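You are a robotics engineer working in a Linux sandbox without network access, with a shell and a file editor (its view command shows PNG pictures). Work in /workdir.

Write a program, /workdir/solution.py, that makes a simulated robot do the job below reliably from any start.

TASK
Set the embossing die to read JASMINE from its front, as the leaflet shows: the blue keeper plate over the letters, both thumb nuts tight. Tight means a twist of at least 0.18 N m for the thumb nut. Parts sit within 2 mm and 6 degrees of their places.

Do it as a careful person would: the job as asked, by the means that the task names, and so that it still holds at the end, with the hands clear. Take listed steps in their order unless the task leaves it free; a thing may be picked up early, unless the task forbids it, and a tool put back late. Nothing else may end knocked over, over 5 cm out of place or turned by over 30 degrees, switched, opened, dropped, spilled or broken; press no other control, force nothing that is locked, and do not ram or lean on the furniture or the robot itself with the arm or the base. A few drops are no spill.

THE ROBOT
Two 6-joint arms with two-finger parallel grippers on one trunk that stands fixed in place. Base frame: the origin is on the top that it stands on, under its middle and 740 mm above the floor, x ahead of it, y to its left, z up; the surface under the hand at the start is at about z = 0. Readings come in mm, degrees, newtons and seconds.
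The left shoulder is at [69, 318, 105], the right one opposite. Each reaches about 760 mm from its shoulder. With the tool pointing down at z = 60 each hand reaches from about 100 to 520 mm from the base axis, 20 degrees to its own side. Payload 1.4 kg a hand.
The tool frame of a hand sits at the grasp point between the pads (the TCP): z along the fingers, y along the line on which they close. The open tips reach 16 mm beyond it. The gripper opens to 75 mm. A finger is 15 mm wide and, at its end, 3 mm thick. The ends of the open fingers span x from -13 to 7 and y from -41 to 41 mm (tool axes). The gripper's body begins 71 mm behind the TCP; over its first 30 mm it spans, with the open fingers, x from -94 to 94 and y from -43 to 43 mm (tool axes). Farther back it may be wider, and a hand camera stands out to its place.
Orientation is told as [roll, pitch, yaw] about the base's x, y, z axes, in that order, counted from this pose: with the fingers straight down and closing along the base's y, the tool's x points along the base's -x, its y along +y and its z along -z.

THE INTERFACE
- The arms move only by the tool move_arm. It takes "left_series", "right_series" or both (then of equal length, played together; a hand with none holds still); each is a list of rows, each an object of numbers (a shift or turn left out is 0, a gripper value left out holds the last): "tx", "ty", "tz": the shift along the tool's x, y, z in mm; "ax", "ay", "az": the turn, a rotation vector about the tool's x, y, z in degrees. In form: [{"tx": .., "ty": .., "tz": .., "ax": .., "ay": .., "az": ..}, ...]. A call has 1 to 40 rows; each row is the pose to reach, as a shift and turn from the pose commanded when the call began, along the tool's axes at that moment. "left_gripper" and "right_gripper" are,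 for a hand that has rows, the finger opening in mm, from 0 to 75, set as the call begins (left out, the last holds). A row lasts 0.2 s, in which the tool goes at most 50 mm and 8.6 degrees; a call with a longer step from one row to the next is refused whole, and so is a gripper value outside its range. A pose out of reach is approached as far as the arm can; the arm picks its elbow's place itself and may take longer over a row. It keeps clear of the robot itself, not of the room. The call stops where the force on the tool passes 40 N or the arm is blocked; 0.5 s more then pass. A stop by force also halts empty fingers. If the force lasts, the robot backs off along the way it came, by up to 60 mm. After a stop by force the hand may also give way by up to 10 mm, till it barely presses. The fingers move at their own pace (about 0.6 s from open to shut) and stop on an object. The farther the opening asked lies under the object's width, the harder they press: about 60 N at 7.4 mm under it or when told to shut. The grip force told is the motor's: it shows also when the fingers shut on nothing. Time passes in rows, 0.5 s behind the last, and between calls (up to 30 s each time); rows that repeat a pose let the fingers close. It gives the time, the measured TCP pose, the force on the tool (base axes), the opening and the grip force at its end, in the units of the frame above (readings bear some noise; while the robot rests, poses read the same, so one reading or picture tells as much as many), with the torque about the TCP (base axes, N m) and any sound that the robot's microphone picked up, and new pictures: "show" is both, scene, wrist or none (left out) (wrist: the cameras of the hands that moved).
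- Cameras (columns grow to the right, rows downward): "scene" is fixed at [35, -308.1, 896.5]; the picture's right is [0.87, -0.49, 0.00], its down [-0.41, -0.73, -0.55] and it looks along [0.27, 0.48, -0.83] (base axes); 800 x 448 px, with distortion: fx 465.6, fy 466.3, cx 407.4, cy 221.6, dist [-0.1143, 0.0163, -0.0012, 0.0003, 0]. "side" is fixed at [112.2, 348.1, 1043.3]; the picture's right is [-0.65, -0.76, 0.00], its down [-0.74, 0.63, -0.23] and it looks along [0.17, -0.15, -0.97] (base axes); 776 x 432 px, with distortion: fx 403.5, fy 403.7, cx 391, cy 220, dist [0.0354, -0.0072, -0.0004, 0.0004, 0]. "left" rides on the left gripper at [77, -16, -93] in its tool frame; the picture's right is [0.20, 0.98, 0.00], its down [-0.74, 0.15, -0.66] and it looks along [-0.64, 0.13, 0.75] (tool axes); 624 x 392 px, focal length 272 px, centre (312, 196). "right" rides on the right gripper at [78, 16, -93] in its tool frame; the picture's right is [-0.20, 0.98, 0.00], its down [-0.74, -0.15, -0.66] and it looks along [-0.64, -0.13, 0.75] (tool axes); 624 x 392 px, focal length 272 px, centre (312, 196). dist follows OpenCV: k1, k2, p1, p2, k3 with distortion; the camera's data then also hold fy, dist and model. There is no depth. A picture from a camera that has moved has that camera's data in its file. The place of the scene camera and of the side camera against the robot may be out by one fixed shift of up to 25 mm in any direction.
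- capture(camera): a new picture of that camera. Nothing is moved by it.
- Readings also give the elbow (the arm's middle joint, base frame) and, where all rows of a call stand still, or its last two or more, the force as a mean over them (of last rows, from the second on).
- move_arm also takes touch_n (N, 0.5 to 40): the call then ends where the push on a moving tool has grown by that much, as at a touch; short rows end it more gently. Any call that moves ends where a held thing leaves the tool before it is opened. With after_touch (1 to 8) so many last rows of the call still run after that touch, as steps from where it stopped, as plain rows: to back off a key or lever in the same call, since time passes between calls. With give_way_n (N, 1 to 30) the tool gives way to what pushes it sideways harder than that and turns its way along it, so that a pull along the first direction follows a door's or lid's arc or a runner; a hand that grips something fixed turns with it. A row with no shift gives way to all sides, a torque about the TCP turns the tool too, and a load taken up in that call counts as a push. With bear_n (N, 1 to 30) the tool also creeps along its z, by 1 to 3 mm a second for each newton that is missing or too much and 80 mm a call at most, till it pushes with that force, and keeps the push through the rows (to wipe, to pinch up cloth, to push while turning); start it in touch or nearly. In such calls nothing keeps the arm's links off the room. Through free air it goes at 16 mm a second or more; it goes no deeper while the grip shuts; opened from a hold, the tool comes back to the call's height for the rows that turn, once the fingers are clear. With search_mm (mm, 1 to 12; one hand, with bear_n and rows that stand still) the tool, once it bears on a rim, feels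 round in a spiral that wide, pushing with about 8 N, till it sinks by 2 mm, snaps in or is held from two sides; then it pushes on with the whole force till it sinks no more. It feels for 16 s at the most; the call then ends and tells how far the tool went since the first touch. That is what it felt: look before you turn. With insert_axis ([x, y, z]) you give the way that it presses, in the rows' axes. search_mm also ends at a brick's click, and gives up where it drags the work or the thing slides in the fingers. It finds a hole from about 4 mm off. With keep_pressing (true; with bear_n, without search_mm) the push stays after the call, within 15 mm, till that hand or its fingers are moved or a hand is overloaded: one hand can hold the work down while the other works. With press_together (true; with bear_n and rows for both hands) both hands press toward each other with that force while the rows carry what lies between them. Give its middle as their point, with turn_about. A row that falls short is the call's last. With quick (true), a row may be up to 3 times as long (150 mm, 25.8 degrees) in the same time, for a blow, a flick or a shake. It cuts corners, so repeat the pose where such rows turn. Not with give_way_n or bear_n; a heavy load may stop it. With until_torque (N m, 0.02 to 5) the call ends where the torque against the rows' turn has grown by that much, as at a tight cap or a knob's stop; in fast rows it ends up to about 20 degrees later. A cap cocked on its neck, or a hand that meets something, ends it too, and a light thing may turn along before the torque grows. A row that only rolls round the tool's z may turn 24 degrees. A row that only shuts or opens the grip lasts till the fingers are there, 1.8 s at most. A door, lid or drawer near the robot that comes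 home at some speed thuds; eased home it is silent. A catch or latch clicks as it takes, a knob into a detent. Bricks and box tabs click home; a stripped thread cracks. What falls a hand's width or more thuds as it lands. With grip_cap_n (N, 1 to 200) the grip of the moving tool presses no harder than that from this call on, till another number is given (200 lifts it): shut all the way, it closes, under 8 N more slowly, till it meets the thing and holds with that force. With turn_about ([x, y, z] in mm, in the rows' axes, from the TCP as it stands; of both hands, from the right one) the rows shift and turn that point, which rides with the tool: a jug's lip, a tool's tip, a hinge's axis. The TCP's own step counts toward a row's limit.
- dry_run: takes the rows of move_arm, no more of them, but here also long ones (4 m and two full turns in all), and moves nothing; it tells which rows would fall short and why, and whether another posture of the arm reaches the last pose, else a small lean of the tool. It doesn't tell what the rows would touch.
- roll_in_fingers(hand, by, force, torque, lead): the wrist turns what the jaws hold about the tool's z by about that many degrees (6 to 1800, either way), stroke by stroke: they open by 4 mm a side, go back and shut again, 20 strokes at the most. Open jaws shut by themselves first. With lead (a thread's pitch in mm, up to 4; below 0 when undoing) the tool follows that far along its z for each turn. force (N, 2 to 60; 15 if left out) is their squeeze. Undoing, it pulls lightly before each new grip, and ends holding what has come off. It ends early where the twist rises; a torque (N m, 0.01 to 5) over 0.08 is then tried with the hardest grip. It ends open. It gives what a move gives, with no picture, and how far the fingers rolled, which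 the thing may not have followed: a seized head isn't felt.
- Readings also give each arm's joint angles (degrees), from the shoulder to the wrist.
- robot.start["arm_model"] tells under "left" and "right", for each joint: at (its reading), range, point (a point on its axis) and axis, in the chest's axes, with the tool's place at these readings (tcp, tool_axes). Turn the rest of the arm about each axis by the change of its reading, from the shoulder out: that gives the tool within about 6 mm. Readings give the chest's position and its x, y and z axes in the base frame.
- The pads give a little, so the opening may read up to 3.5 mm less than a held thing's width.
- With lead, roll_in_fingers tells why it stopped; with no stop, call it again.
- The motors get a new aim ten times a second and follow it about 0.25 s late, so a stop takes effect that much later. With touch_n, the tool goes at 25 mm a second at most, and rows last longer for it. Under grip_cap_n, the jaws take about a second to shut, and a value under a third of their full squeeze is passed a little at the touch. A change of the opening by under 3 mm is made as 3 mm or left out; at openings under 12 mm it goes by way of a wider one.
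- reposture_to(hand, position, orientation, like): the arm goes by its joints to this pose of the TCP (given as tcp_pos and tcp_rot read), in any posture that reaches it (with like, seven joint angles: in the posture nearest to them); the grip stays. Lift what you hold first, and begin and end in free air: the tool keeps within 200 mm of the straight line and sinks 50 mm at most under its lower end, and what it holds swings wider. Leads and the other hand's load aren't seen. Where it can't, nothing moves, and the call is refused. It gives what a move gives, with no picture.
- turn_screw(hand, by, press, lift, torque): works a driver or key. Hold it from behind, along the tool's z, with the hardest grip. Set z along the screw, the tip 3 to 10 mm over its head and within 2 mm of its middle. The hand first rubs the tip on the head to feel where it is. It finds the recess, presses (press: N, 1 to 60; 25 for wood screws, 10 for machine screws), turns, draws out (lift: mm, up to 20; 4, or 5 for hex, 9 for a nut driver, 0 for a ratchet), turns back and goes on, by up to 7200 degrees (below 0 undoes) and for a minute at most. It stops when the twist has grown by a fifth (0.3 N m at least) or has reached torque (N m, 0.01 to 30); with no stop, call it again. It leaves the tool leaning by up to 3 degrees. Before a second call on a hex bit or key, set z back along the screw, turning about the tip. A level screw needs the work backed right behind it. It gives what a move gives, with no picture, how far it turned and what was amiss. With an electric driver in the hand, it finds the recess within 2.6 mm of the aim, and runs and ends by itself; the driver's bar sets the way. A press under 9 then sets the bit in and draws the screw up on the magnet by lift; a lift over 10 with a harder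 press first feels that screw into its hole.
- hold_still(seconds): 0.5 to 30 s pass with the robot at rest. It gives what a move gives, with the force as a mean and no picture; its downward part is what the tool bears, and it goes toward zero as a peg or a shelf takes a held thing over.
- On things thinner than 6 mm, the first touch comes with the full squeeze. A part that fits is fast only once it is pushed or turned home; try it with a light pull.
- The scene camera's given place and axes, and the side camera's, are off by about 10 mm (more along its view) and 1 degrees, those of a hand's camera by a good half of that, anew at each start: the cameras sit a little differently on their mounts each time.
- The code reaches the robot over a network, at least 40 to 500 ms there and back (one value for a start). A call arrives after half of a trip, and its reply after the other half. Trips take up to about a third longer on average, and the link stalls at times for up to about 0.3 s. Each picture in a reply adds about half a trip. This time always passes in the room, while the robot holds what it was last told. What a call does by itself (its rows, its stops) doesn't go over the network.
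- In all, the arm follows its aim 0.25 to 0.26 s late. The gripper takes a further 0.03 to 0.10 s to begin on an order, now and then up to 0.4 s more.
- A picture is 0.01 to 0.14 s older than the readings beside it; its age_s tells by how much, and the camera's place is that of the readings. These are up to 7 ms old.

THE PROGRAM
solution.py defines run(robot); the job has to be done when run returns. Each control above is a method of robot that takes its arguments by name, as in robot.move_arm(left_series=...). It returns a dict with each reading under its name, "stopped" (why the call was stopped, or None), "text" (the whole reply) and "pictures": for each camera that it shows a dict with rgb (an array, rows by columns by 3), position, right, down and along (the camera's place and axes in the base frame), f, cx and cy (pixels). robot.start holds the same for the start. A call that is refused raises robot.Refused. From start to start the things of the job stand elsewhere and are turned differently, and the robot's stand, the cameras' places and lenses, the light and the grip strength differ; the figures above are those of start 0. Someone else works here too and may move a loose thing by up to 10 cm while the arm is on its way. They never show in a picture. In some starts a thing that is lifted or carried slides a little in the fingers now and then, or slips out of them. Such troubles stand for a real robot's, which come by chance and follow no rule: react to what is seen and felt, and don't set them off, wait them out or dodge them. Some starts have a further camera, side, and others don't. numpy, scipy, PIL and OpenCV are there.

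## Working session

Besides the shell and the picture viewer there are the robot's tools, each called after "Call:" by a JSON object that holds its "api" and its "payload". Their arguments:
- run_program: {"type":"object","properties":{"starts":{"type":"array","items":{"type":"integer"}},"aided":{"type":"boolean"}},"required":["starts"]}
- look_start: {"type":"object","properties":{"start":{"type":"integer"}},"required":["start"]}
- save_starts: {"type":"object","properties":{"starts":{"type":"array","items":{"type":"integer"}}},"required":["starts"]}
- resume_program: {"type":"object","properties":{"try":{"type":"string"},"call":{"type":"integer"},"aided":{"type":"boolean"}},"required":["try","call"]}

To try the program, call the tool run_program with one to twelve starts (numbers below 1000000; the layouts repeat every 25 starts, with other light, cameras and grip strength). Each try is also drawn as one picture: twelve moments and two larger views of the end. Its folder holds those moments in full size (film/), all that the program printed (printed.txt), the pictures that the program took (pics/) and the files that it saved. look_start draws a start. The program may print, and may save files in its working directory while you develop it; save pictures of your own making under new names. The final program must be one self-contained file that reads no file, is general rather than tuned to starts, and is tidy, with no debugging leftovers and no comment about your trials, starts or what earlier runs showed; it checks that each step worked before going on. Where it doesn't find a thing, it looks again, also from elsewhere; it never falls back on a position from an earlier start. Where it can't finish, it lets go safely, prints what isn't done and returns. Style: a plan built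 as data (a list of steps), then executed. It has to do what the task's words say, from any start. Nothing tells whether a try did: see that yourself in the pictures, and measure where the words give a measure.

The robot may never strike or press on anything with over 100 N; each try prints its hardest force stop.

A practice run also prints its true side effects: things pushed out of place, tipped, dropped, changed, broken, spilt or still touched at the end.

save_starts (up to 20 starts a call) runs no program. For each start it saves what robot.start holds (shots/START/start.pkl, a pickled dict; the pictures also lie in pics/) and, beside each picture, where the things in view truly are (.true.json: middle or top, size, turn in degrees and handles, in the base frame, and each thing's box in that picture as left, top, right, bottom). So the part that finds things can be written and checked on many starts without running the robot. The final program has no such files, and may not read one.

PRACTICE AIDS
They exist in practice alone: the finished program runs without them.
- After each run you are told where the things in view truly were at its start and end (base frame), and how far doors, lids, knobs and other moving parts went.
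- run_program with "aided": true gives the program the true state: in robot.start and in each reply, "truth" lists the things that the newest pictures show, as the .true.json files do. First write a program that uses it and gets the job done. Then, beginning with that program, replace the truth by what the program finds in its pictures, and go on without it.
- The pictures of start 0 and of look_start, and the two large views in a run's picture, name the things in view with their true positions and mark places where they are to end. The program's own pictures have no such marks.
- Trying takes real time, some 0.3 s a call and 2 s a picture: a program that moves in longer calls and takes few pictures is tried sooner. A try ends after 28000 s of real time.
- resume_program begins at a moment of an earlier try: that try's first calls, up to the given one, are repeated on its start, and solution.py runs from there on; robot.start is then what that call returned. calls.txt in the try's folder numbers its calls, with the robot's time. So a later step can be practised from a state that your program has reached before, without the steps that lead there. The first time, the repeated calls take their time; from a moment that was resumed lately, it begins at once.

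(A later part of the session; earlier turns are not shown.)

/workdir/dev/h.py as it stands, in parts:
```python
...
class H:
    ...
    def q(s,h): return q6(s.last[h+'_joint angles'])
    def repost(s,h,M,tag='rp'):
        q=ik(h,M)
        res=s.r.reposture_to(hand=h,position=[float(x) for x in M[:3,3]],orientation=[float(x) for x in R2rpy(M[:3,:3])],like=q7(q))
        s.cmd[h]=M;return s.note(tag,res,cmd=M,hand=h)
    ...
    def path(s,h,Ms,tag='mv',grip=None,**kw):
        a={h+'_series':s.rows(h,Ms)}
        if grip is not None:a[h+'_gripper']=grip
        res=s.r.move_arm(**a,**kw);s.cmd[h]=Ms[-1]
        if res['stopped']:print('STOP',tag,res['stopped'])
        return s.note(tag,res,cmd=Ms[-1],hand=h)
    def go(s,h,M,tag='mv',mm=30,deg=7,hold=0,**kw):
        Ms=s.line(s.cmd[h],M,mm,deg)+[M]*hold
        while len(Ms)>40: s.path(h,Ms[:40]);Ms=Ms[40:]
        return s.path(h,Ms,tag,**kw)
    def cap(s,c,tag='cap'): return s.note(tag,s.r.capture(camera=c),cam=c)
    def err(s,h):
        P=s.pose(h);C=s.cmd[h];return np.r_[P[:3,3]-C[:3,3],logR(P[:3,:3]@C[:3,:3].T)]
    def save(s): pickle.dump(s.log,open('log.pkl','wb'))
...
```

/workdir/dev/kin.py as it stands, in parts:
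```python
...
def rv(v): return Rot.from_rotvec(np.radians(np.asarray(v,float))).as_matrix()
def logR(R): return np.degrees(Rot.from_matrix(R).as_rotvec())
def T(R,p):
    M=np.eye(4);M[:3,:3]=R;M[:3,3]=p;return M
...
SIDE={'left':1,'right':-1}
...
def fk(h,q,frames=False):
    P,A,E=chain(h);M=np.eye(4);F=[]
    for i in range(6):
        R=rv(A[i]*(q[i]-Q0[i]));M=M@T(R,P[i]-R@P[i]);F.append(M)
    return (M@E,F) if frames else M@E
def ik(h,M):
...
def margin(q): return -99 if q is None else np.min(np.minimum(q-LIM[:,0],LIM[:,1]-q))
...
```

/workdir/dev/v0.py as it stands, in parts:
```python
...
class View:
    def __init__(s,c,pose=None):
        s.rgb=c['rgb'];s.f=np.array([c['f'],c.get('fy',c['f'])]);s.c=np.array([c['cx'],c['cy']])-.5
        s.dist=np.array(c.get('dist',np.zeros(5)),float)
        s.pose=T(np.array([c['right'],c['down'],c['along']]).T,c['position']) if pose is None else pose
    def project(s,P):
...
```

View /workdir/dev/m2.png

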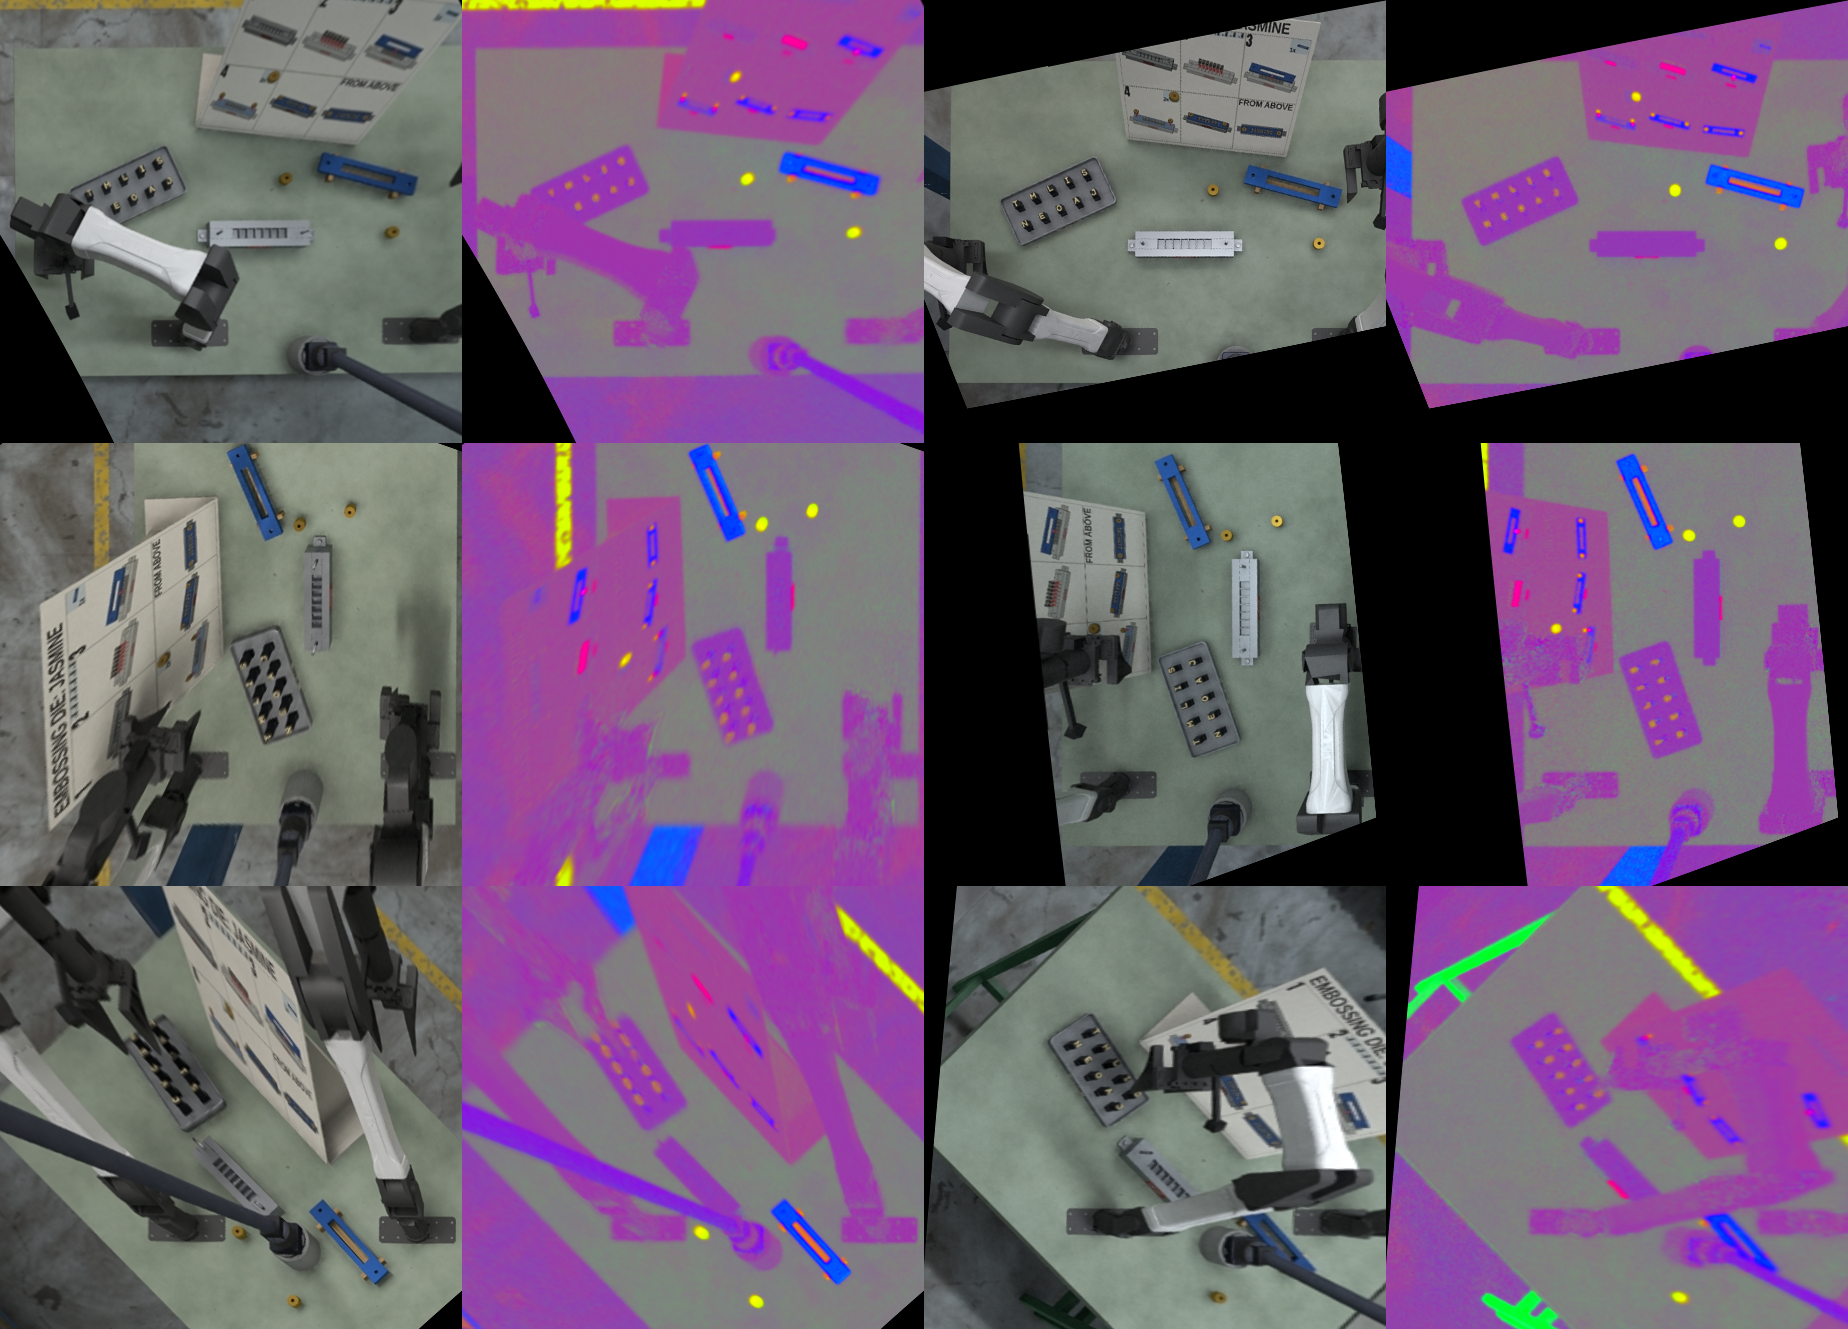

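```bash
mkdir -p /workdir/src; cd /workdir; cat > src/10_geo.py <<'E'
import cv2
import numpy as np
from scipy.spatial.transform import Rotation

# ---------------------------------------------------------------- poses (mm, degrees, 4 x 4 matrices)

UP = np.array([0.0, 0.0, 1.0])
TOOL_DOWN = np.diag([-1.0, 1.0, -1.0])


def rot(vector):
    return Rotation.from_rotvec(np.radians(np.asarray(vector, float))).as_matrix()


def rot_vector(matrix):
    return np.degrees(Rotation.from_matrix(matrix[:3, :3]).as_rotvec())


def pose(position=(0, 0, 0), axes=None):
    result = np.eye(4)
    result[:3, 3] = position
    if axes is not None:
        result[:3, :3] = axes
    return result


def flat(x, y, z, yaw=0.0):
    """A level pose."""
    return pose((x, y, z), rot((0, 0, yaw)))


def inverse(p):
    return pose(-p[:3, :3].T @ p[:3, 3], p[:3, :3].T)


def apply(p, points):
    return np.asarray(points, float) @ p[:3, :3].T + p[:3, 3]


def shifted(p, shift):
    """The pose moved along the base's axes."""
    return pose(p[:3, 3] + np.asarray(shift, float), p[:3, :3])


def nudge(step):
    """The small pose for six numbers: a shift and a rotation vector."""
    return pose(step[:3], rot(step[3:6]))


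def gap(a, b):
    """Shift and turn, along the base's axes, that lead from pose a to pose b."""
    return np.r_[b[:3, 3] - a[:3, 3], rot_vector(b[:3, :3] @ a[:3, :3].T)]


def moved(p, step):
    """The pose after a shift and a turn about its own origin, both along the base's axes."""
    return pose(p[:3, 3] + step[:3], rot(step[3:6]) @ p[:3, :3])


def yaw_of(p):
    return np.degrees(np.arctan2(p[1, 0], p[0, 0]))


def lean_of(p):
    return np.degrees(np.arccos(np.clip(p[2, 2], -1, 1)))


def wrap(angle, period=360.0):
    return (angle + period / 2) % period - period / 2


def norm(vector):
    return float(np.linalg.norm(vector))


def grid(xs, ys, z):
    return np.array([(x, y, z) for x in xs for y in ys], float)


E
cat > src/30_view.py <<'E'
# ---------------------------------------------------------------- pictures

def ramp(values, low, high):
    return np.clip((values - low) / (high - low), 0, 1).astype(np.float32)


class View:
    """A picture with its camera, and maps that tell how much each pixel looks like each material."""

    def __init__(self, picture, camera=None):
        self.rgb = np.asarray(picture["rgb"], np.float32)
        self.focal = np.array([picture["f"], picture.get("fy", picture["f"])], float)
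        self.centre = np.array([picture["cx"], picture["cy"]], float) - 0.5
        self.dist = np.resize(np.r_[np.ravel(picture.get("dist", [])), np.zeros(5)], 5)
        told = pose(picture["position"], np.array([picture[k] for k in ("right", "down", "along")]).T)
        self.camera = told if camera is None else camera
        self.clear = np.ones(self.rgb.shape[:2], np.float32)
        self.log = np.log(cv2.GaussianBlur(self.rgb, (0, 0), 0.7) + 10)
        self.maps = {}

    def pixels(self, points):
        """Pixels of points that are given in the camera's own axes."""
        depth = np.maximum(points[..., 2], 1e-3)
        x, y = points[..., 0] / depth, points[..., 1] / depth
        if self.dist.any():
            k1, k2, p1, p2, k3 = self.dist
            r = np.minimum(x * x + y * y, 2.0)
            gain = 1 + r * (k1 + r * (k2 + r * k3))
            x, y = x * gain + 2 * p1 * x * y + p2 * (r + 2 * x * x), y * gain + p1 * (r + 2 * y * y) + 2 * p2 * x * y
        return np.clip(np.stack([x, y], -1) * self.focal + self.centre, -1e4, 1e4)

    def project(self, points):
        return self.pixels(apply(inverse(self.camera), points))

    def on_level(self, pixel, z):
        """Where the ray of a hand camera's pixel meets the level z."""
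        ray = self.camera[:3, :3] @ np.r_[(np.asarray(pixel) - self.centre) / self.focal, 1.0]
        return self.camera[:3, 3] + ray * (z - self.camera[2, 3]) / min(ray[2], -1e-3)

    @staticmethod
    def sample(image, pixels):
        pixels = np.asarray(pixels, np.float32)
        table = pixels if pixels.ndim == 3 else pixels.reshape(1, -1, 2)
        values = cv2.remap(image, table, None, cv2.INTER_LINEAR)
        return values if pixels.ndim == 3 else values[0]

    def looks(self, material, points):
        return self.sample(self.map(material), self.project(points))

    def map(self, material):
        if not self.maps:
            self.sort_colours()
        return self.clear if material == "clear" else self.maps[material]

    def sort_colours(self):
        """Colours count against that of the green top, which cancels the camera's cast."""
        log = cv2.GaussianBlur(self.log, (0, 0), 0.6)
        red, blue, light = log[..., 0] - log[..., 1], log[..., 2] - log[..., 1], log[..., 1]
        green = -(red + blue) / 2
        lit = (light > np.percentile(light, 35)) & (np.abs(red - blue) < 0.25) & (green < 0.2)
        top = lit & (green > np.percentile(green[lit], 90) - 0.035)
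        red, blue, light = red - np.median(red[top]), blue - np.median(blue[top]), light - np.median(light[top])
        table = 1 - ramp(np.hypot(red, blue), 0.045, 0.11)
        plain = (1 - table) * (1 - ramp(np.hypot(red - 0.09, blue - 0.12), 0.14, 0.25))
        maps = {"table": table,
                "grey": plain * ramp(blue - red, -0.04, 0.0) * ramp(light, -1.25, -0.85),
                "paper": plain * ramp(red - blue, -0.03, 0.02) * ramp(light, -0.6, -0.25),
                "blue": ramp(blue - red, 0.35, 0.7),
                "brass": ramp(-blue, 0.3, 0.6) * (1 - ramp(red + 0.45 * blue, 0.1, 0.25)) * ramp(red, 0.0, 0.1),
                "red": ramp(red + np.minimum(blue, 0), 0.2, 0.45),
                "dark": 1 - ramp(light, -1.15, -0.6),
                "ink": ramp(red - blue, 0.06, 0.2) * ramp(light, -1.0, -0.3),
                "light": light}
        self.maps = {name: (values * self.clear).astype(np.float32) for name, values in maps.items()}


def search(view, pattern, centre, span, step, yaws, count=1, apart=40.0):
    """The best level places [(score, x, y, yaw)] of a pattern: a list of (material, weight, points at one height)."""
    reach = int(max(np.linalg.norm(points[:, :2], axis=1).max() for _, _, points in pattern) / step) + 2
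    half = np.ceil(np.broadcast_to(span, 2) / step).astype(int)
    xs, ys = (centre[k] + step * np.arange(-half[k] - reach, half[k] + reach + 1) for k in (0, 1))
    cells = np.stack(np.meshgrid(xs, ys, [0.0], indexing="ij"), -1)[:, :, 0]
    layers = [view.looks(material, cells + points[0, 2] * UP) for material, _, points in pattern]
    best = np.full(tuple(2 * half + 1), -np.inf)
    best_yaw = np.zeros_like(best)
    for yaw in yaws:
        score = 0
        for layer, (_, weight, points) in zip(layers, pattern):
            kernel = np.zeros((2 * reach + 1,) * 2, np.float32)
            at = np.rint(points @ rot((0, 0, yaw)).T / step).astype(int) + reach
            np.add.at(kernel, (at[:, 0], at[:, 1]), weight / len(points))
            score = score + cv2.matchTemplate(layer, kernel, cv2.TM_CCORR)
        best_yaw[score > best] = yaw
        best = np.maximum(best, score)
    xs, ys = xs[reach:-reach], ys[reach:-reach]
    found = []
    for _ in range(count):
        i, j = np.unravel_index(np.argmax(best), best.shape)
        found.append((float(best[i, j]), xs[i], ys[j], best_yaw[i, j]))
        best[np.hypot(xs[:, None] - xs[i], ys[None] - ys[j]) < apart] = -np.inf
    return found


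def patch(half_x, half_y, z, hole=(0, 0), step=3.0):
    """Points that fill a level rectangle, but for one in its middle."""
    points = grid(*(np.linspace(-h, h, int(2 * h / step) + 1) if h else [0] for h in (half_x, half_y)), z)
    return points[(np.abs(points[:, 0]) >= hole[0]) | (np.abs(points[:, 1]) >= hole[1])]


def ring(inner, outer, z):
    points = patch(outer, outer, z, step=1.5)
    radius = np.linalg.norm(points[:, :2], axis=1)
    return points[(radius >= inner) & (radius <= outer)]


def leaflet_line(z, x0, x1):
    """Points across the leaning leaflet at one height, on both sides of its middle."""
    xs = np.arange(x0, x1, 6.0)
    return grid(np.r_[-xs, xs], [(z - 133) * 0.49], z)


PATTERNS = {
    "die": [("grey", 0.6, patch(122, 29, 22)), ("grey", 0.1, patch(138, 10, 5, hole=(128, 99))),
            ("table", 0.35, patch(120, 56, 10, hole=(999, 40))), ("table", 0.15, patch(168, 40, 10, hole=(150, 99))),
            ("table", -0.5, patch(122, 29, 22)), ("grey", -0.2, patch(120, 50, 10, hole=(999, 38)))],
    "tray": [("grey", 0.45, patch(136, 64, 10)), ("table", -0.5, patch(136, 64, 10)),
             ("table", 0.55, patch(160, 87, 7, hole=(146, 73))), ("dark", 0.2, patch(105, 40, 20))],
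    "plate": [("blue", 0.8, patch(122, 22, 22, hole=(74, 12))), ("blue", -0.3, patch(66, 4, 20)),
              ("blue", -0.6, patch(142, 44, 20, hole=(130, 31))), ("table", 0.2, patch(142, 48, 10, hole=(132, 36)))],
    "nut": [("brass", 0.7, ring(4, 12, 14)), ("brass", -0.7, ring(24, 32, 10)), ("table", 0.3, ring(24, 36, 10))],
    "leaflet": [("paper", 0.2, leaflet_line(z, 0, 205)) for z in (8, 70, 135, 200, 259)]
               + [("paper", -0.1, leaflet_line(z, 218, 250)) for z in (40, 135, 230)]
               + [("paper", -0.25, leaflet_line(282, 0, 205)), ("table", 0.25, leaflet_line(-14, 0, 205))],
}


E
cat > dev/lib.py <<'E'
import glob,pickle,json,sys,time
for _f in sorted(glob.glob('/workdir/src/*.py')): exec(compile(open(_f).read(),_f,'exec'))
np.set_printoptions(precision=2,suppress=True,linewidth=170)
def truth(s):
    d={}
    for f in glob.glob(f'/workdir/shots/{s}/pics/*.true.json'):
        for t in json.load(open(f))['things']: d[(t['name'],tuple(t['centre']))]=t
    return list(d.values())
def start(s): return pickle.load(open(f'/workdir/shots/{s}/start.pkl','rb'))
E
cat > dev/t1.py <<'E'
from lib import *
NM={'tray':'letter tray','plate':'keeper plate','nut':'thumb nut','leaflet':'leaflet'}
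for s in range(25):
    st=start(s);tr=truth(s)
    for cam in('scene','side'):
        v=View(st['pictures'][cam]);out=f'{s:2d} {cam:5s}';t0=time.time()
        for n,step,yaws,c in(('die',4,range(0,180,4),2),('tray',6,range(0,180,6),2),('plate',4,range(0,180,5),2),('nut',2.5,[0],3),('leaflet',8,range(0,360,6),1)):
            r=search(v,PATTERNS[n],(330,120),(620,680),step,yaws,c,apart=25 if n=='nut' else 120)
            out+=f' |{n[0]}'
            if n=='die': out+=f' {r[0][0]:.2f}/{r[1][0]:.2f} {r[0][1]:4.0f},{r[0][2]:4.0f},{r[0][3]:3.0f}';continue
            for k,x in enumerate(r):
                e=[(np.hypot(x[1]-t['centre'][0],x[2]-t['centre'][1]),wrap(x[3]-t['yaw'],360 if n=='leaflet' else 180)) for t in tr if t['name']==NM[n]]
                out+=f' {x[0]:.2f}'+(f'({min(e)[0]:.0f}'+('' if n=='nut' else f',{min(e)[1]:.0f}')+')' if e and k<(2 if n=='nut' else 1) else '')
        print(out,flush=True)
print(time.time()-t0)
E
cd dev; python3 t1.py
```

```text
 0 scene |d 1.18/1.02  294, 136, 92 |t 0.92(28,0) 0.75 |p 0.78(20,0) 0.39 |n 0.98(17) 0.65(871) 0.62 |l 0.92
 0 side  |d 1.17/0.91  318, 120, 88 |t 0.92(14,0) 0.72 |p 0.95(27,0) 0.39 |n 0.94(22) 0.94(22) 0.30 |l 0.82
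 1 scene |d 1.17/0.70  450,  16,  0 |t 0.83(32,0) 0.58 |p 0.91(20,2) 0.38 |n 0.99(18) 0.99(22) 0.50 |l 0.85(5,-2)
 1 side  |d 1.19/0.92  470,  28,  0 |t 0.89(17,0) 0.63 |p 0.90(17,2) 0.38 |n 0.95(15) 0.60(12) 0.60 |l 0.58(6,-2)
 2 scene |d 1.19/0.74  482,   8,  0 |t 0.91(7,1) 0.66 |p 0.96(11,1) 0.39 |n 0.99(10) 0.99(9) 0.66 |l 0.63(30,3)
 2 side  |d 1.19/0.83  474,   0,  0 |t 0.93(8,1) 0.64 |p 0.95(17,1) 0.39 |n 0.97(18) 0.81(13) 0.62 |l 0.52(160,81)
 3 scene |d 1.19/0.83  542, -32,  0 |t 0.95(21,-1) 0.64 |p 0.93(32,-1) 0.39 |n 0.98(27) 0.97(29) 0.69 |l 0.53(18,1)
 3 side  |d 1.19/0.80  530, -40,  0 |t 0.93(6,-1) 0.72 |p 0.97(14,-1) 0.39 |n 0.98(8) 0.69(566) 0.64 |l 0.68(34,1)
 4 scene |d 0.94/0.87  370, 236, 44 |t 0.86 0.58 |p 0.90(45,-1) 0.38 |n 0.97(39) 0.96(41) 0.30 |l 0.65(73,-2)
 4 side  |d 1.13/0.83  350, 200, 44 |t 0.93 0.54 |p 0.97(7,-1) 0.39 |n 0.85(9) 0.64(666) 0.61 |l 0.80(26,-2)
 5 scene |d 1.20/0.80  450,  16,  0 |t 0.94(14,1) 0.59 |p 0.95(23,0) 0.38 |n 0.99(17) 0.95(22) 0.52 |l 0.68(162,179)
 5 side  |d 1.18/0.82  466,   8,  0 |t 0.95(7,1) 0.57 |p 0.96(8,0) 0.39 |n 0.98(8) 0.93(7) 0.64 |l 0.69(156,179)
 6 scene |d 1.18/0.90  322, 220, 44 |t 0.92 0.68 |p 0.97(15,1) 0.38 |n 0.99(8) 0.99(11) 0.64 |l 0.90(11,0)
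 6 side  |d 1.18/0.87  306, 224, 44 |t 0.94 0.64 |p 0.96(6,1) 0.38 |n 0.93(10) 0.60(7) 0.56 |l 0.79(16,0)
 7 scene |d 1.18/0.80  510, -16,  0 |t 0.90(41,1) 0.70 |p 0.96(29,0) 0.38 |n 0.99(19) 0.99(19) 0.69 |l 0.90(21,-1)
 7 side  |d 1.19/0.93  518, -32,  0 |t 0.95(8,1) 0.61 |p 0.97(6,0) 0.38 |n 0.97(5) 0.91(6) 0.69 |l 0.75(28,-1)
 8 scene |d 1.19/0.99  518, -16,  0 |t 0.93(26,-2) 0.79 |p 0.90(22,0) 0.37 |n 0.94(22) 0.92(22) 0.69 |l 0.54(6,-1)
 8 side  |d 1.20/0.91  522, -28,  0 |t 0.95(19,-2) 0.65 |p 0.97(12,0) 0.39 |n 0.98(10) 0.59(647) 0.54 |l 0.66(91,-1)
 9 scene |d 1.11/0.78  342, 124, 92 |t 0.81(37,0) 0.73 |p 0.92(39,0) 0.37 |n 0.93(37) 0.88(37) 0.52 |l 0.67(51,1)
 9 side  |d 1.17/0.94  314, 120, 92 |t 0.95(8,0) 0.70 |p 0.98(11,0) 0.38 |n 0.99(13) 0.99(12) 0.44 |l 0.70(10,1)
10 scene |d 1.18/0.89  446, -24,  0 |t 0.90(45,2) 0.65 |p 0.94(43,1) 0.38 |n 0.98(44) 0.98(44) 0.63 |l 0.65(53,0)
10 side  |d 1.20/0.86  454,   4,  0 |t 0.95(21,2) 0.58 |p 0.96(22,1) 0.39 |n 0.60(802) 0.57(878) 0.54 |l 0.53(43,150)
11 scene |d 1.17/0.93  354, 248, 44 |t 0.86(68,1) 0.63 |p 0.92(36,-3) 0.39 |n 1.00(40) 0.99(39) 0.59 |l 0.91(35,1)
11 side  |d 1.18/0.89  322, 224, 44 |t 0.95(12,1) 0.69 |p 0.94(15,2) 0.38 |n 0.97(13) 0.97(13) 0.57 |l 0.87(16,1)
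12 scene |d 1.19/0.81  546, -24,  0 |t 0.89(28,-1) 0.63 |p 0.93(30,2) 0.37 |n 0.98(29) 0.97(29) 0.58 |l 0.73(43,4)
12 side  |d 1.19/0.89  522, -32,  0 |t 0.94(6,-1) 0.67 |p 0.95(7,2) 0.37 |n 0.99(6) 0.98(4) 0.48 |l 0.63(154,178)
13 scene |d 1.16/0.94  290, 248, 88 |t 0.86(39,-3) 0.59 |p 0.94(26,1) 0.38 |n 0.99(29) 0.99(29) 0.74 |l 0.72
13 side  |d 1.18/0.95  298, 228, 88 |t 0.83(12,-3) 0.70 |p 0.93(13,1) 0.39 |n 0.87(14) 0.86(15) 0.30 |l 0.77
14 scene |d 1.11/0.91  298, 208, 92 |t 0.85(32,1) 0.62 |p 0.78(21,3) 0.36 |n 0.99(19) 0.90(22) 0.49 |l 0.75
14 side  |d 1.17/0.91  322, 204, 92 |t 0.86(23,1) 0.68 |p 0.94(35,-2) 0.39 |n 0.94(34) 0.86(31) 0.32 |l 0.67
15 scene |d 1.13/0.73  470,  12,  0 |t 0.87(13,-4) 0.69 |p 0.94(9,-3) 0.38 |n 0.98(6) 0.98(7) 0.54 |l 0.64(15,1)
15 side  |d 1.19/0.85  454,   8,  0 |t 0.95(22,2) 0.65 |p 0.95(13,2) 0.39 |n 0.58(787) 0.56(811) 0.52 |l 0.64(59,-179)
16 scene |d 1.02/0.93  190, 192, 44 |t 0.88(40,1) 0.67 |p 0.92(27,-3) 0.39 |n 0.98(32) 0.91(32) 0.60 |l 0.80(54,-1)
16 side  |d 0.95/0.79  186, 168, 44 |t 0.90(20,1) 0.61 |p 0.46(10,-3) 0.27 |n 0.82(22) 0.64(829) 0.62 |l 0.70(18,-1)
17 scene |d 1.19/0.73  526, -60,  0 |t 0.87(20,3) 0.61 |p 0.96(14,2) 0.38 |n 1.00(18) 0.75(26) 0.59 |l 0.75(41,1)
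17 side  |d 1.20/0.84  530, -40,  0 |t 0.93(6,-3) 0.59 |p 0.93(15,2) 0.39 |n 0.60(800) 0.58(745) 0.56 |l 0.59(28,1)
18 scene |d 1.17/0.82  314, 252, 88 |t 0.90(36,1) 0.72 |p 0.93(18,2) 0.37 |n 0.99(15) 0.99(21) 0.59 |l 0.84
18 side  |d 1.18/0.83  286, 244, 88 |t 0.94(29,1) 0.60 |p 0.94(23,2) 0.37 |n 0.69(28) 0.35(36) 0.30 |l 0.73
19 scene |d 1.15/0.84  306, 236, 48 |t 0.92 0.64 |p 0.92(9,0) 0.39 |n 0.93(14) 0.91(11) 0.60 |l 1.03(25,1)
19 side  |d 1.18/0.94  322, 224, 44 |t 0.94 0.65 |p 0.96(8,0) 0.39 |n 0.94(7) 0.90(7) 0.62 |l 0.97(9,1)
20 scene |d 1.17/0.77  498, -28,  0 |t 0.86(33,2) 0.59 |p 0.91(28,-2) 0.40 |n 0.97(23) 0.97(22) 0.60 |l 0.83(23,4)
20 side  |d 1.18/0.84  534, -24,  0 |t 0.93(16,2) 0.64 |p 0.95(22,-2) 0.39 |n 0.98(22) 0.50(19) 0.37 |l 0.85(10,-2)
21 scene |d 1.15/1.01  302, 264, 92 |t 0.91(46,2) 0.62 |p 0.62(30,-1) 0.35 |n 1.00(30) 0.98(31) 0.30 |l 0.94
21 side  |d 1.16/0.88  306, 232, 92 |t 0.92(4,2) 0.66 |p 0.96(2,-1) 0.39 |n 0.98(1) 0.97(3) 0.31 |l 0.83
22 scene |d 1.18/0.83  306, 116, 44 |t 0.95(40,-1) 0.70 |p 0.94(43,-1) 0.39 |n 0.98(38) 0.95(46) 0.58 |l 0.81(36,-3)
22 side  |d 1.19/0.84  306, 132, 44 |t 0.93(16,-1) 0.61 |p 0.96(22,-1) 0.39 |n 0.99(25) 0.84(21) 0.59 |l 0.86(7,-3)
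23 scene |d 1.15/0.82  290, 140, 44 |t 0.92 0.60 |p 0.91(33,0) 0.38 |n 0.98(33) 0.97(34) 0.59 |l 0.83(13,4)
23 side  |d 1.18/0.87  322, 164, 44 |t 0.93 0.65 |p 0.97(12,0) 0.39 |n 0.72(13) 0.60(824) 0.47 |l 0.78(22,-2)
24 scene |d 1.16/0.97  302, 240, 88 |t 0.88(21,0) 0.64 |p 0.50(13,-3) 0.36 |n 0.99(13) 0.98(16) 0.73 |l 0.88
24 side  |d 1.17/0.92  306, 228, 92 |t 0.94(4,0) 0.72 |p 0.95(4,2) 0.37 |n 0.38(519) 0.30(7) 0.30 |l 0.76
1.1049692630767822
```

```bash
cd /workdir; cat >> dev/h.py <<'E'
def jgo(g,h,M,tag='mv',hold=0,**kw):
    qa,qb=ik(h,g.cmd[h]),ik(h,M);n=1
    while True:
        Ms=[fk(h,qa+(qb-qa)*k/n) for k in range(n+1)]
        if max(max(np.linalg.norm(a[:3,3]-b[:3,3])/35,np.linalg.norm(logR(a[:3,:3].T@b[:3,:3]))/8) for a,b in zip(Ms,Ms[1:]))<=1:break
        n+=1
    Ms=Ms[1:]+[M]*hold
    while len(Ms)>40: g.path(h,Ms[:40]);Ms=Ms[40:]
    return g.path(h,Ms,tag,**kw)
E
cat > solution.py <<'E'
import sys,os,time
sys.path.insert(0,'/workdir/dev')
from h import *
def run(robot):
    g=H(robot);t0=time.time()
    tr={t['name']:t for t in robot.start['truth']}
    px=tr['keeper plate']['centre'][0]
    die,dyaw={468:((318,125),-90),670:((518,-30),0),235:((312,222),-135)}[int(px)]
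    rng=np.random.default_rng(1)
    try:
        for h in ('left','right'):
            s=SIDE[h]
            P=g.pose(h);g.repost(h,P)
            home=pose([300,s*250,150],yaw=-s*10) if px==670 else pose([250,s*330,150])
            jgo(g,h,home)
            if px==468:
                jgo(g,h,pose([250,s*300,70],tilt=-25) if h=='right' else pose([200,60,70],yaw=-50,tilt=-20,az=-50))
                for w in (75,60,45,30,16,0):
                    g.go(h,g.cmd[h],f'finger_{h}_{w}',hold=4,grip=w,show='wrist');print(w,g.last[h+'_gripper_width'])
                g.go(h,g.cmd[h],hold=1,grip=75)
                jgo(g,h,home)
            n=0;tries=0
            while n<14 and tries<3000:
                tries+=1
                c=np.array(die)+rv([0,0,dyaw])[:2,:2]@[rng.uniform(-70,70),rng.uniform(-15,15)]
                az=np.degrees(np.arctan2(c[1]-300*s,c[0]-60));yaw=az+rng.uniform(-100,100);tilt=rng.uniform(-15,35);z=rng.uniform(85,150)
                M=pose([c[0],c[1],z],yaw=yaw,tilt=tilt,az=yaw if rng.random()<.5 else az)
                M[:3,3]-=rv([0,0,yaw])@np.array([(z-60)*.5,0,0])
                if margin(ik(h,M))<5: continue
                if np.hypot(M[0,3],M[1,3])<230:continue
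                if (M@[77,0,-93,1])[2]<110:continue
                r=jgo(g,h,M,'die_'+h,hold=1,show='wrist');n+=1
                print(h,ik(h,M),g.err(h))
            if h=='left' and px==468:
                M0=pose([318,140,90],yaw=-90);jgo(g,h,M0)
                for ax in range(3):
                    for d in (0,1,2,3,4,5,6,5,4,3,2,1,0,-1,-2,-3,-4,-5,-6):
                        M=M0.copy();M[ax,3]+=d;r=g.go(h,M,'step');print('step',ax,d,g.pose(h)[:3,3]-M0[:3,3],g.q(h)-ik(h,M),r[h+'_wrist_force'])
            jgo(g,h,home)
        if px==468:
            jgo(g,'right',pose([300,-80,130],yaw=0))
            jgo(g,'left',pose([290,130,170],yaw=-90,tilt=30,az=-90),'body',show='wrist')
            jgo(g,'right',pose([300,-80,130],yaw=80),'x');g.cap('left','body')
            g.go('right',g.cmd['right'],grip=0,hold=4);g.cap('left','body')
            jgo(g,'right',pose([300,-80,130],yaw=0),'x');g.cap('left','body');g.cap('side')
    finally: g.save();print(time.time()-t0)
E
```

```text
(no output)
```

Call:
{"api": "run_program", "payload": {"starts": [0,7,6], "aided": true}}

```text
start 0: the program ran to its end; ended at 183 s after 119 calls; force stops 0; side effects: none; picture: runs/005_start0/film.png
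truly, at the start (base frame, mm): letter j block middle [351.0, 364.0, 19.0], turned -72.0 degrees; letter a block middle [336.0, 410.0, 19.0], turned -72.0 degrees; letter s block middle [404.0, 382.0, 19.0], turned -72.0 degrees; letter m block middle [359.0, 519.0, 19.0], turned -72.0 degrees; letter i block middle [389.0, 427.0, 19.0], turned -72.0 degrees; letter n block middle [291.0, 547.0, 19.0], turned -72.0 degrees; letter e block middle [306.0, 501.0, 19.0], turned -72.0 degrees; keeper plate middle [468.0, -146.0, 18.0], turned -100.0 degrees; thumb nut middle [362.0, -86.0, 9.0], turned 113.0 degrees; thumb nut middle [191.0, -146.0, 9.0], turned 150.0 degrees; letter t block middle [344.0, 564.0, 19.0], turned -72.0 degrees; plate rest middle [468.0, -146.0, 7.0], turned -100.0 degrees; letter o block middle [321.0, 456.0, 19.0], turned -72.0 degrees; letter tray middle [348.0, 464.0, 7.0], turned -72.0 degrees; letter l block middle [374.0, 473.0, 19.0], turned -72.0 degrees
truly, at the end (base frame, mm): letter j block middle [351.0, 364.0, 19.0], turned -72.0 degrees; letter a block middle [336.0, 410.0, 19.0], turned -72.0 degrees; letter s block middle [404.0, 382.0, 19.0], turned -72.0 degrees; letter m block middle [359.0, 519.0, 19.0], turned -72.0 degrees; letter i block middle [389.0, 427.0, 19.0], turned -72.0 degrees; letter n block middle [291.0, 547.0, 19.0], turned -72.0 degrees; letter e block middle [306.0, 501.0, 19.0], turned -72.0 degrees; keeper plate middle [468.0, -146.0, 18.0], turned -100.0 degrees; thumb nut middle [362.0, -86.0, 9.0], turned 113.0 degrees; thumb nut middle [191.0, -146.0, 9.0], turned 150.0 degrees; plate rest middle [468.0, -146.0, 7.0], turned -100.0 degrees; letter o block middle [321.0, 456.0, 19.0],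 turned -72.0 degrees; letter tray middle [348.0, 464.0, 7.0], turned -72.0 degrees; letter l block middle [374.0, 473.0, 19.0], turned -72.0 degrees; leaflet middle [679.0, 97.0, 133.0], turned -91.0 degrees
 0.7, -1.6]
step 2 4 [-1.  -1.2  0.6] [ 0.17  0.45  0.17 -0.22 -0.3  -0.03] [-0.2, 1.0, -1.6]
step 2 5 [-1.4 -1.   1.6] [ 0.17  0.48  0.27 -0.14 -0.3  -0.03] [-1.9, 0.2, -0.7]
step 2 6 [-1.2 -0.7  2.5] [ 0.07  0.5   0.17 -0.17 -0.3  -0.03] [-0.8, 0.8, -1.8]
step 2 5 [-1.  -0.9  2.4] [ 0.07  0.48 -0.03  0.06 -0.3  -0.03] [-0.2, 0.1, -1.0]
step 2 4 [-0.9 -0.9  2.4] [ 0.07  0.45 -0.23  0.18 -0.3  -0.03] [0.3, -0.3, -0.3]
step 2 3 [-0.7 -1.   2.3] [ 0.07  0.43 -0.33  0.4  -0.3  -0.03] [1.3, -1.6, 0.6]
step 2 2 [-0.5 -1.3  2.3] [ 0.07  0.4  -0.53  0.52 -0.3  -0.03] [0.8, -0.8, 0.1]
step 2 1 [-0.5 -1.5  1.6] [ 0.07  0.38 -0.62  0.55 -0.3  -0.03] [0.1, -1.2, 1.0]
step 2 0 [-0.2 -1.3  0.4] [ 0.07  0.35 -0.52  0.47 -0.3  -0.03] [-1.5, 0.5, -0.2]
step 2 -1 [-0.3 -1.7  0.5] [ 0.17  0.32 -0.71  0.59 -0.3  -0.03] [0.5, -1.0, 1.3]
step 2 -2 [-1.2 -1.6 -1.1] [ 0.17  0.29 -0.51  0.61 -0.3  -0.03] [1.4, -0.7, 0.7]
step 2 -3 [-1.  -1.6 -1.5] [ 0.17  0.26 -0.7   0.64 -0.3  -0.03] [0.2, -0.2, 0.1]
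step 2 -4 [-0.6 -1.3 -2.6] [ 0.07  0.23 -0.59  0.66 -0.3  -0.03] [0.5, -0.7, 1.7]
step 2 -5 [-0.6 -1.5 -3.1] [ 0.17  0.2  -0.68  0.68 -0.3  -0.03] [0.4, -0.7, 1.3]
step 2 -6 [-1.3 -0.9 -5.1] [ 0.17  0.17 -0.37  0.6  -0.3  -0.03] [1.2, -2.0, 0.9]
75 75.0
60 60.1
45 45.1
30 29.9
16 16.1
0 0.0
right [ 54.96  18.92  84.98  53.14  90.59 -56.82] [ 0.28 -1.71  1.4  -0.17  0.26 -0.28]
right [ 62.38  40.97  50.03  72.1  106.49  43.06] [ 1.46 -0.37  1.93  0.31 -0.07  0.17]
right [51.98 17.28 94.52 40.88 88.76 38.56] [ 1.12 -0.18 -2.29 -0.54  0.21 -0.42]
right [59.61 37.71 60.97 54.28 89.15 51.96] [-0.33 -0.16  4.15  0.47 -0.51  0.18]
right [ 63.25  34.24  69.41  62.34 117.09  61.29] [ 0.16 -0.78 -3.39 -0.42  0.66  0.09]
right [ 55.49  22.67  75.5   66.55  90.19 -69.11] [ 0.08  2.63 -3.89 -0.54  0.21  0.01]
right [60.93 57.3  20.78 78.23 90.09 -7.79] [ 1.7  -1.9   4.2   0.36 -0.04  0.01]
right [ 46.84  19.58  77.52  61.67  72.51 -37.73] [ 0.6  -1.04 -3.72 -0.54  0.38 -0.29]
right [62.24 36.78 62.33 51.93 94.08  7.33] [-2.4  -4.49  3.42 -0.03  0.34  0.3 ]
right [ 66.13  45.74  44.81  65.65 106.57  32.89] [ 0.77 -0.15  2.58  0.57 -0.11  0.02]
right [56.43 24.2  78.14 52.3  89.65 92.84] [-0.72  0.69 -4.64 -0.79  0.15  0.3 ]
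right [ 58.58  36.71  64.15  59.66 102.02  30.48] [ 0.54 -1.48  2.85  0.52 -0.02 -0.53]
right [57.94 17.98 86.65 43.02 89.72 19.7 ] [-0.05 -1.23 -3.28 -0.61  0.26 -0.29]
right [ 60.96  21.08  89.59  42.8   91.45 -58.37] [ 0.64 -0.78  3.14  0.43  0.23 -0.3 ]
117.89884638786316

start 7: the program ran to its end; ended at 97 s after 34 calls; force stops 0; side effects: none; picture: runs/005_start7/film.png
truly, at the start (base frame, mm): letter j block middle [347.0, 45.0, 19.0], turned 29.0 degrees; letter a block middle [305.0, 22.0, 19.0], turned 29.0 degrees; letter s block middle [320.0, 94.0, 19.0], turned 29.0 degrees; letter m block middle [194.0, 24.0, 19.0], turned 29.0 degrees; letter i block middle [278.0, 71.0, 19.0], turned 29.0 degrees; letter n block middle [178.0, -48.0, 19.0], turned 29.0 degrees; letter e block middle [221.0, -25.0, 19.0], turned 29.0 degrees; keeper plate middle [670.0, 86.0, 18.0], turned -25.0 degrees; thumb nut middle [616.0, -133.0, 9.0], turned 114.0 degrees; thumb nut middle [708.0, -97.0, 9.0], turned -178.0 degrees; leaflet middle [617.0, 300.0, 133.0], turned -5.0 degrees; letter l block middle [236.0, 48.0, 19.0], turned 29.0 degrees; letter tray middle [249.0, 23.0, 7.0], turned 29.0 degrees; letter o block middle [263.0, -2.0, 19.0], turned 29.0 degrees; plate rest middle [670.0, 86.0, 7.0], turned -25.0 degrees; letter t block middle [152.0, 1.0, 19.0], turned 29.0 degrees
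truly, at the end (base frame, mm): letter j block middle [347.0, 45.0, 19.0], turned 29.0 degrees; letter a block middle [305.0, 22.0, 19.0], turned 29.0 degrees; letter s block middle [320.0, 94.0, 19.0], turned 29.0 degrees; letter m block middle [194.0, 24.0, 19.0], turned 29.0 degrees; letter i block middle [278.0, 71.0, 19.0], turned 29.0 degrees; letter n block middle [178.0, -48.0, 19.0], turned 29.0 degrees; letter e block middle [221.0, -25.0, 19.0], turned 29.0 degrees; keeper plate middle [670.0, 86.0, 18.0], turned -25.0 degrees; thumb nut middle [616.0, -133.0, 9.0], turned 114.0 degrees; thumb nut middle [708.0, -97.0, 9.0], turned -178.0 degrees; letter l block middle [236.0, 48.0, 19.0], turned 29.0 degrees; letter tray middle [249.0, 23.0, 7.0], turned 29.0 degrees; letter o block middle [263.0, -2.0, 19.0], turned 29.0 degrees; letter t block middle [152.0, 1.0, 19.0], turned 29.0 degrees; leaflet middle [617.0, 300.0, 133.0], turned -5.0 degrees; plate rest middle [670.0, 86.0, 7.0], turned -25.0 degrees
left [36.25 39.03 59.99 56.64 89.24 34.97] [-2.59  3.64  2.84  0.12 -0.18 -0.11]
left [ 45.13  58.53  25.02  82.81 120.55  64.47] [-0.83  1.74 -4.88  0.28  0.64  0.04]
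left [ 36.36  44.5   41.95  74.35  80.67 -24.96] [-1.75 -0.04 -5.3   0.81  0.52  0.26]
left [ 40.68  37.18  61.83  53.94  90.85 -51.96] [-0.76  0.67 -5.65  0.33  0.8   0.31]
left [38.17 35.44 59.92 60.95 89.9   7.77] [-1.42 -1.22 -6.2   0.82  0.51 -0.41]
left [37.46 37.98 60.35 52.7  85.92 -7.32] [-1.12 -0.19  7.02 -0.18 -0.78  0.08]
left [ 34.98  40.46  53.93  61.85  73.37 -33.02] [-1.13 -0.06  3.38 -0.12 -0.5   0.46]
left [ 35.82  47.54  40.33  59.78  90.22 -19.79] [ 1.06  2.2   3.92 -0.38 -0.23 -0.03]
left [ 31.16  44.49  45.51  69.5   66.72 -46.59] [ 2.22 -2.82 -6.29  0.43  0.06  0.02]
left [ 33.71  45.97  40.93  60.86  90.15 -28.27] [-2.78  2.48 -1.01  0.17  0.51 -0.18]
left [ 31.74  41.7   54.17  52.78  75.11 -22.88] [-2.02  0.23 -8.49  1.18  0.51 -0.17]
left [ 36.44  47.01  33.89  78.39  90.01 -47.18] [-0.73  0.25  4.03 -0.78 -0.26  0.28]
left [32.24 30.22 84.73 30.49 87.79 89.99] [-0.76 -0.99 -7.06  0.81  0.64 -0.23]
left [31.56 52.46 30.91 62.58 89.78 26.04] [-3.04 -1.17 -5.28  0.28  0.81 -0.09]
right [ 23.91  37.65  61.48  63.91  61.83 -57.14] [-3.62 -4.46  1.59 -0.52 -0.04 -0.5 ]
right [32.84 44.7  41.85 81.25 89.85 27.69] [ 0.07 -0.81  2.59  0.44 -0.15  0.37]
right [ 34.13  30.91  73.77  43.67  91.06 -65.42] [ 0.92 -0.87 -5.78 -0.3   1.05 -0.35]
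right [ 24.53  32.45  62.3   58.25  71.57 -31.81] [ 0.45  0.47 -2.58 -0.47 -0.23  0.32]
right [ 35.8   30.7   75.33  45.81  91.08 -39.02] [-0.24  0.78 -4.71 -0.11  0.77 -0.27]
right [ 37.39  29.98  64.58  56.95 110.67  33.04] [ 0.6  -0.32 -2.24 -0.16  0.48  0.24]
right [ 35.59  30.82  72.83  56.09  90.9  -47.64] [ 1.3   1.44  6.76  0.26 -0.88 -0.27]
right [ 42.95  36.3   53.06  72.6  113.88  51.19] [ 0.41  0.02  2.69  0.43 -0.09  0.23]
right [ 36.91  22.47  85.62  47.36  91.12 -83.79] [-0.17  0.   -4.05 -0.42  0.59 -0.48]
right [ 30.84  56.29  32.46  72.55  91.07 -86.03] [-1.12  1.71  1.34  0.07 -0.05 -0.14]
right [ 35.66  25.13  74.02  57.92  90.33 -44.48] [ -3.87  -5.74 -12.17  -1.59   1.8    0.09]
right [ 37.24  37.43  53.06  63.91 108.77  33.89] [-0.13 -1.21  3.12  0.25 -0.14  0.21]
right [ 33.32  42.81  51.8   66.23  90.42 -24.28] [-0.44  0.71  5.61  0.05 -0.8  -0.33]
right [ 35.06  49.4   38.1   70.43 107.86  37.1 ] [ 0.23 -0.67  2.84  0.24 -0.22  0.29]
67.80812811851501

start 6: the program ran to its end; ended at 93 s after 34 calls; force stops 0; side effects: none; picture: runs/005_start6/film.png
truly, at the start (base frame, mm): letter j block middle [462.0, 411.0, 19.0], turned -152.0 degrees; letter a block middle [504.0, 433.0, 19.0], turned -152.0 degrees; letter s block middle [488.0, 361.0, 19.0], turned -152.0 degrees; letter m block middle [615.0, 428.0, 19.0], turned -152.0 degrees; letter i block middle [530.0, 383.0, 19.0], turned -152.0 degrees; letter n block middle [632.0, 500.0, 19.0], turned -152.0 degrees; letter e block middle [589.0, 478.0, 19.0], turned -152.0 degrees; keeper plate middle [235.0, -5.0, 18.0], turned -156.0 degrees; thumb nut middle [167.0, 97.0, 9.0], turned -159.0 degrees; thumb nut middle [77.0, 85.0, 9.0], turned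 -138.0 degrees; leaflet middle [494.0, -34.0, 133.0], turned -138.0 degrees; plate rest middle [235.0, -5.0, 7.0], turned -156.0 degrees; letter o block middle [547.0, 455.0, 19.0], turned -152.0 degrees
truly, at the end (base frame, mm): letter j block middle [462.0, 411.0, 19.0], turned -152.0 degrees; letter a block middle [504.0, 433.0, 19.0], turned -152.0 degrees; letter s block middle [488.0, 361.0, 19.0], turned -152.0 degrees; letter m block middle [615.0, 428.0, 19.0], turned -152.0 degrees; letter i block middle [530.0, 383.0, 19.0], turned -152.0 degrees; letter n block middle [632.0, 500.0, 19.0], turned -152.0 degrees; letter e block middle [589.0, 478.0, 19.0], turned -152.0 degrees; keeper plate middle [204.0, 29.0, 18.0], turned -137.0 degrees; thumb nut middle [167.0, 97.0, 9.0], turned -159.0 degrees; thumb nut middle [77.0, 85.0, 9.0], turned -138.0 degrees; leaflet middle [402.0, -200.0, 20.0], turned -133.0 degrees; letter o block middle [547.0, 455.0, 19.0], turned -152.0 degrees; plate rest middle [225.0, 14.0, 7.0], turned -141.0 degrees; letter tray middle [560.0, 431.0, 7.0], turned -152.0 degrees; letter l block middle [573.0, 406.0, 19.0], turned -152.0 degrees; letter t block middle [658.0, 450.0, 19.0], turned -152.0 degrees
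left [  3.09  -2.77 112.33  68.47  57.62 -86.33] [-0.58  2.39  3.23  0.53 -0.17  0.49]
left [ 14.32   1.85 108.94  63.21  85.2  -38.53] [-1.65  0.28 -0.71 -0.36  0.1   0.07]
left [  6.61   4.83 101.6   74.55  90.04  47.71] [-1.21 -1.21  0.16 -0.16 -0.05 -0.41]
left [ 30.55   1.74 109.78  69.63  90.02   7.46] [ 0.04 -0.08  0.36  0.08  0.35  0.38]
left [ 14.99 -24.41 124.67  55.92  89.42  23.38] [ 0.73 -1.    1.05  0.05  0.05 -0.54]
left [ 15.57 -12.83 117.71  64.67  89.37  64.55] [-0.89  1.55 -1.61  0.29  0.05 -0.14]
left [  6.15 -11.75 122.91  44.52  88.56  33.46] [-0.15  0.33  2.74  0.24 -0.19  0.14]
left [ 24.92  -2.53 102.96  78.48 118.04  87.67] [-0.99 -0.01 -0.77 -0.32  0.17 -0.02]
left [ 17.15 -16.33 114.92  64.27 102.33  34.72] [ 0.69 -1.53  0.99  0.18  0.06  0.24]
left [ 24.44  -4.55 116.79  58.09 121.9   72.13] [ 0.63  0.18  1.92 -0.62 -0.14 -0.18]
left [ 25.86  -0.02 102.89  79.48  88.62  30.42] [-1.17  1.53 -2.25  0.1  -0.01  0.51]
left [ 17.81  -3.1  112.65  74.14  84.32  56.92] [ 0.38 -0.15 -0.38  0.4  -0.03 -0.42]
left [ 25.98  11.59 101.33  81.22  94.13 -15.98] [-0.93  0.12  0.04 -0.35 -0.1   0.42]
left [  3.15 -10.22 113.15  58.25  79.92 -27.19] [ 1.78 -0.78 -0.    0.27  0.26  0.15]
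right [ 67.08  36.23  59.29  61.52  90.51 -57.03] [  6.22 -11.53   6.9   -0.78  -0.54  -1.49]
right [64.66 35.82 67.33 49.53 88.97 38.96] [ 2.39  0.78  2.71  0.19 -1.    0.25]
right [ 59.9   38.33  49.15  71.    72.87 -36.76] [-0.06  0.51  1.08  0.01 -0.36 -0.12]
right [63.82 47.84 39.84 66.95 89.7  92.96] [ 0.85 -0.19  3.86  0.41 -0.03  0.41]
right [65.08 41.11 51.59 54.95 89.77 19.78] [ 1.41 -0.79 -4.38 -0.7   0.26 -0.54]
right [ 69.16  44.07  53.71  55.68  91.19 -58.9 ] [ 0.67 -1.52  3.94  0.65  0.14 -0.36]
right [ 67.37  40.55  48.51  65.3   90.07 -65.37] [ -1.27   0.31 -11.66  -1.06   0.61  -0.38]
right [63.86 35.29 59.07 53.4  89.84 28.25] [ 0.08  0.38 -5.61 -0.97  0.29  0.39]
right [ 67.45  50.31  38.97  59.34 104.81  22.73] [-0.15 -0.16  3.71  0.65  0.25 -0.19]
right [67.96 38.58 51.68 60.15 99.24 15.78] [ 1.25 -0.25 -4.13 -0.45  0.05 -0.39]
right [ 65.68  45.88  58.93  40.62  91.94 -90.39] [-1.74  0.02 13.04  0.75 -0.33 -0.07]
right [ 65.87  44.35  41.92  74.96  90.22 -42.35] [ 0.97 -0.49 -4.47 -0.7  -0.2   0.37]
right [ 65.24  27.26  73.3   45.39  90.25 -25.99] [ 0.12 -0.67 -5.88 -1.01 -0.1   0.33]
right [ 64.64  47.54  46.11  54.69  90.94 -65.61] [-2.25  1.4   5.52  0.71 -0.12  0.17]
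70.5673816204071
```

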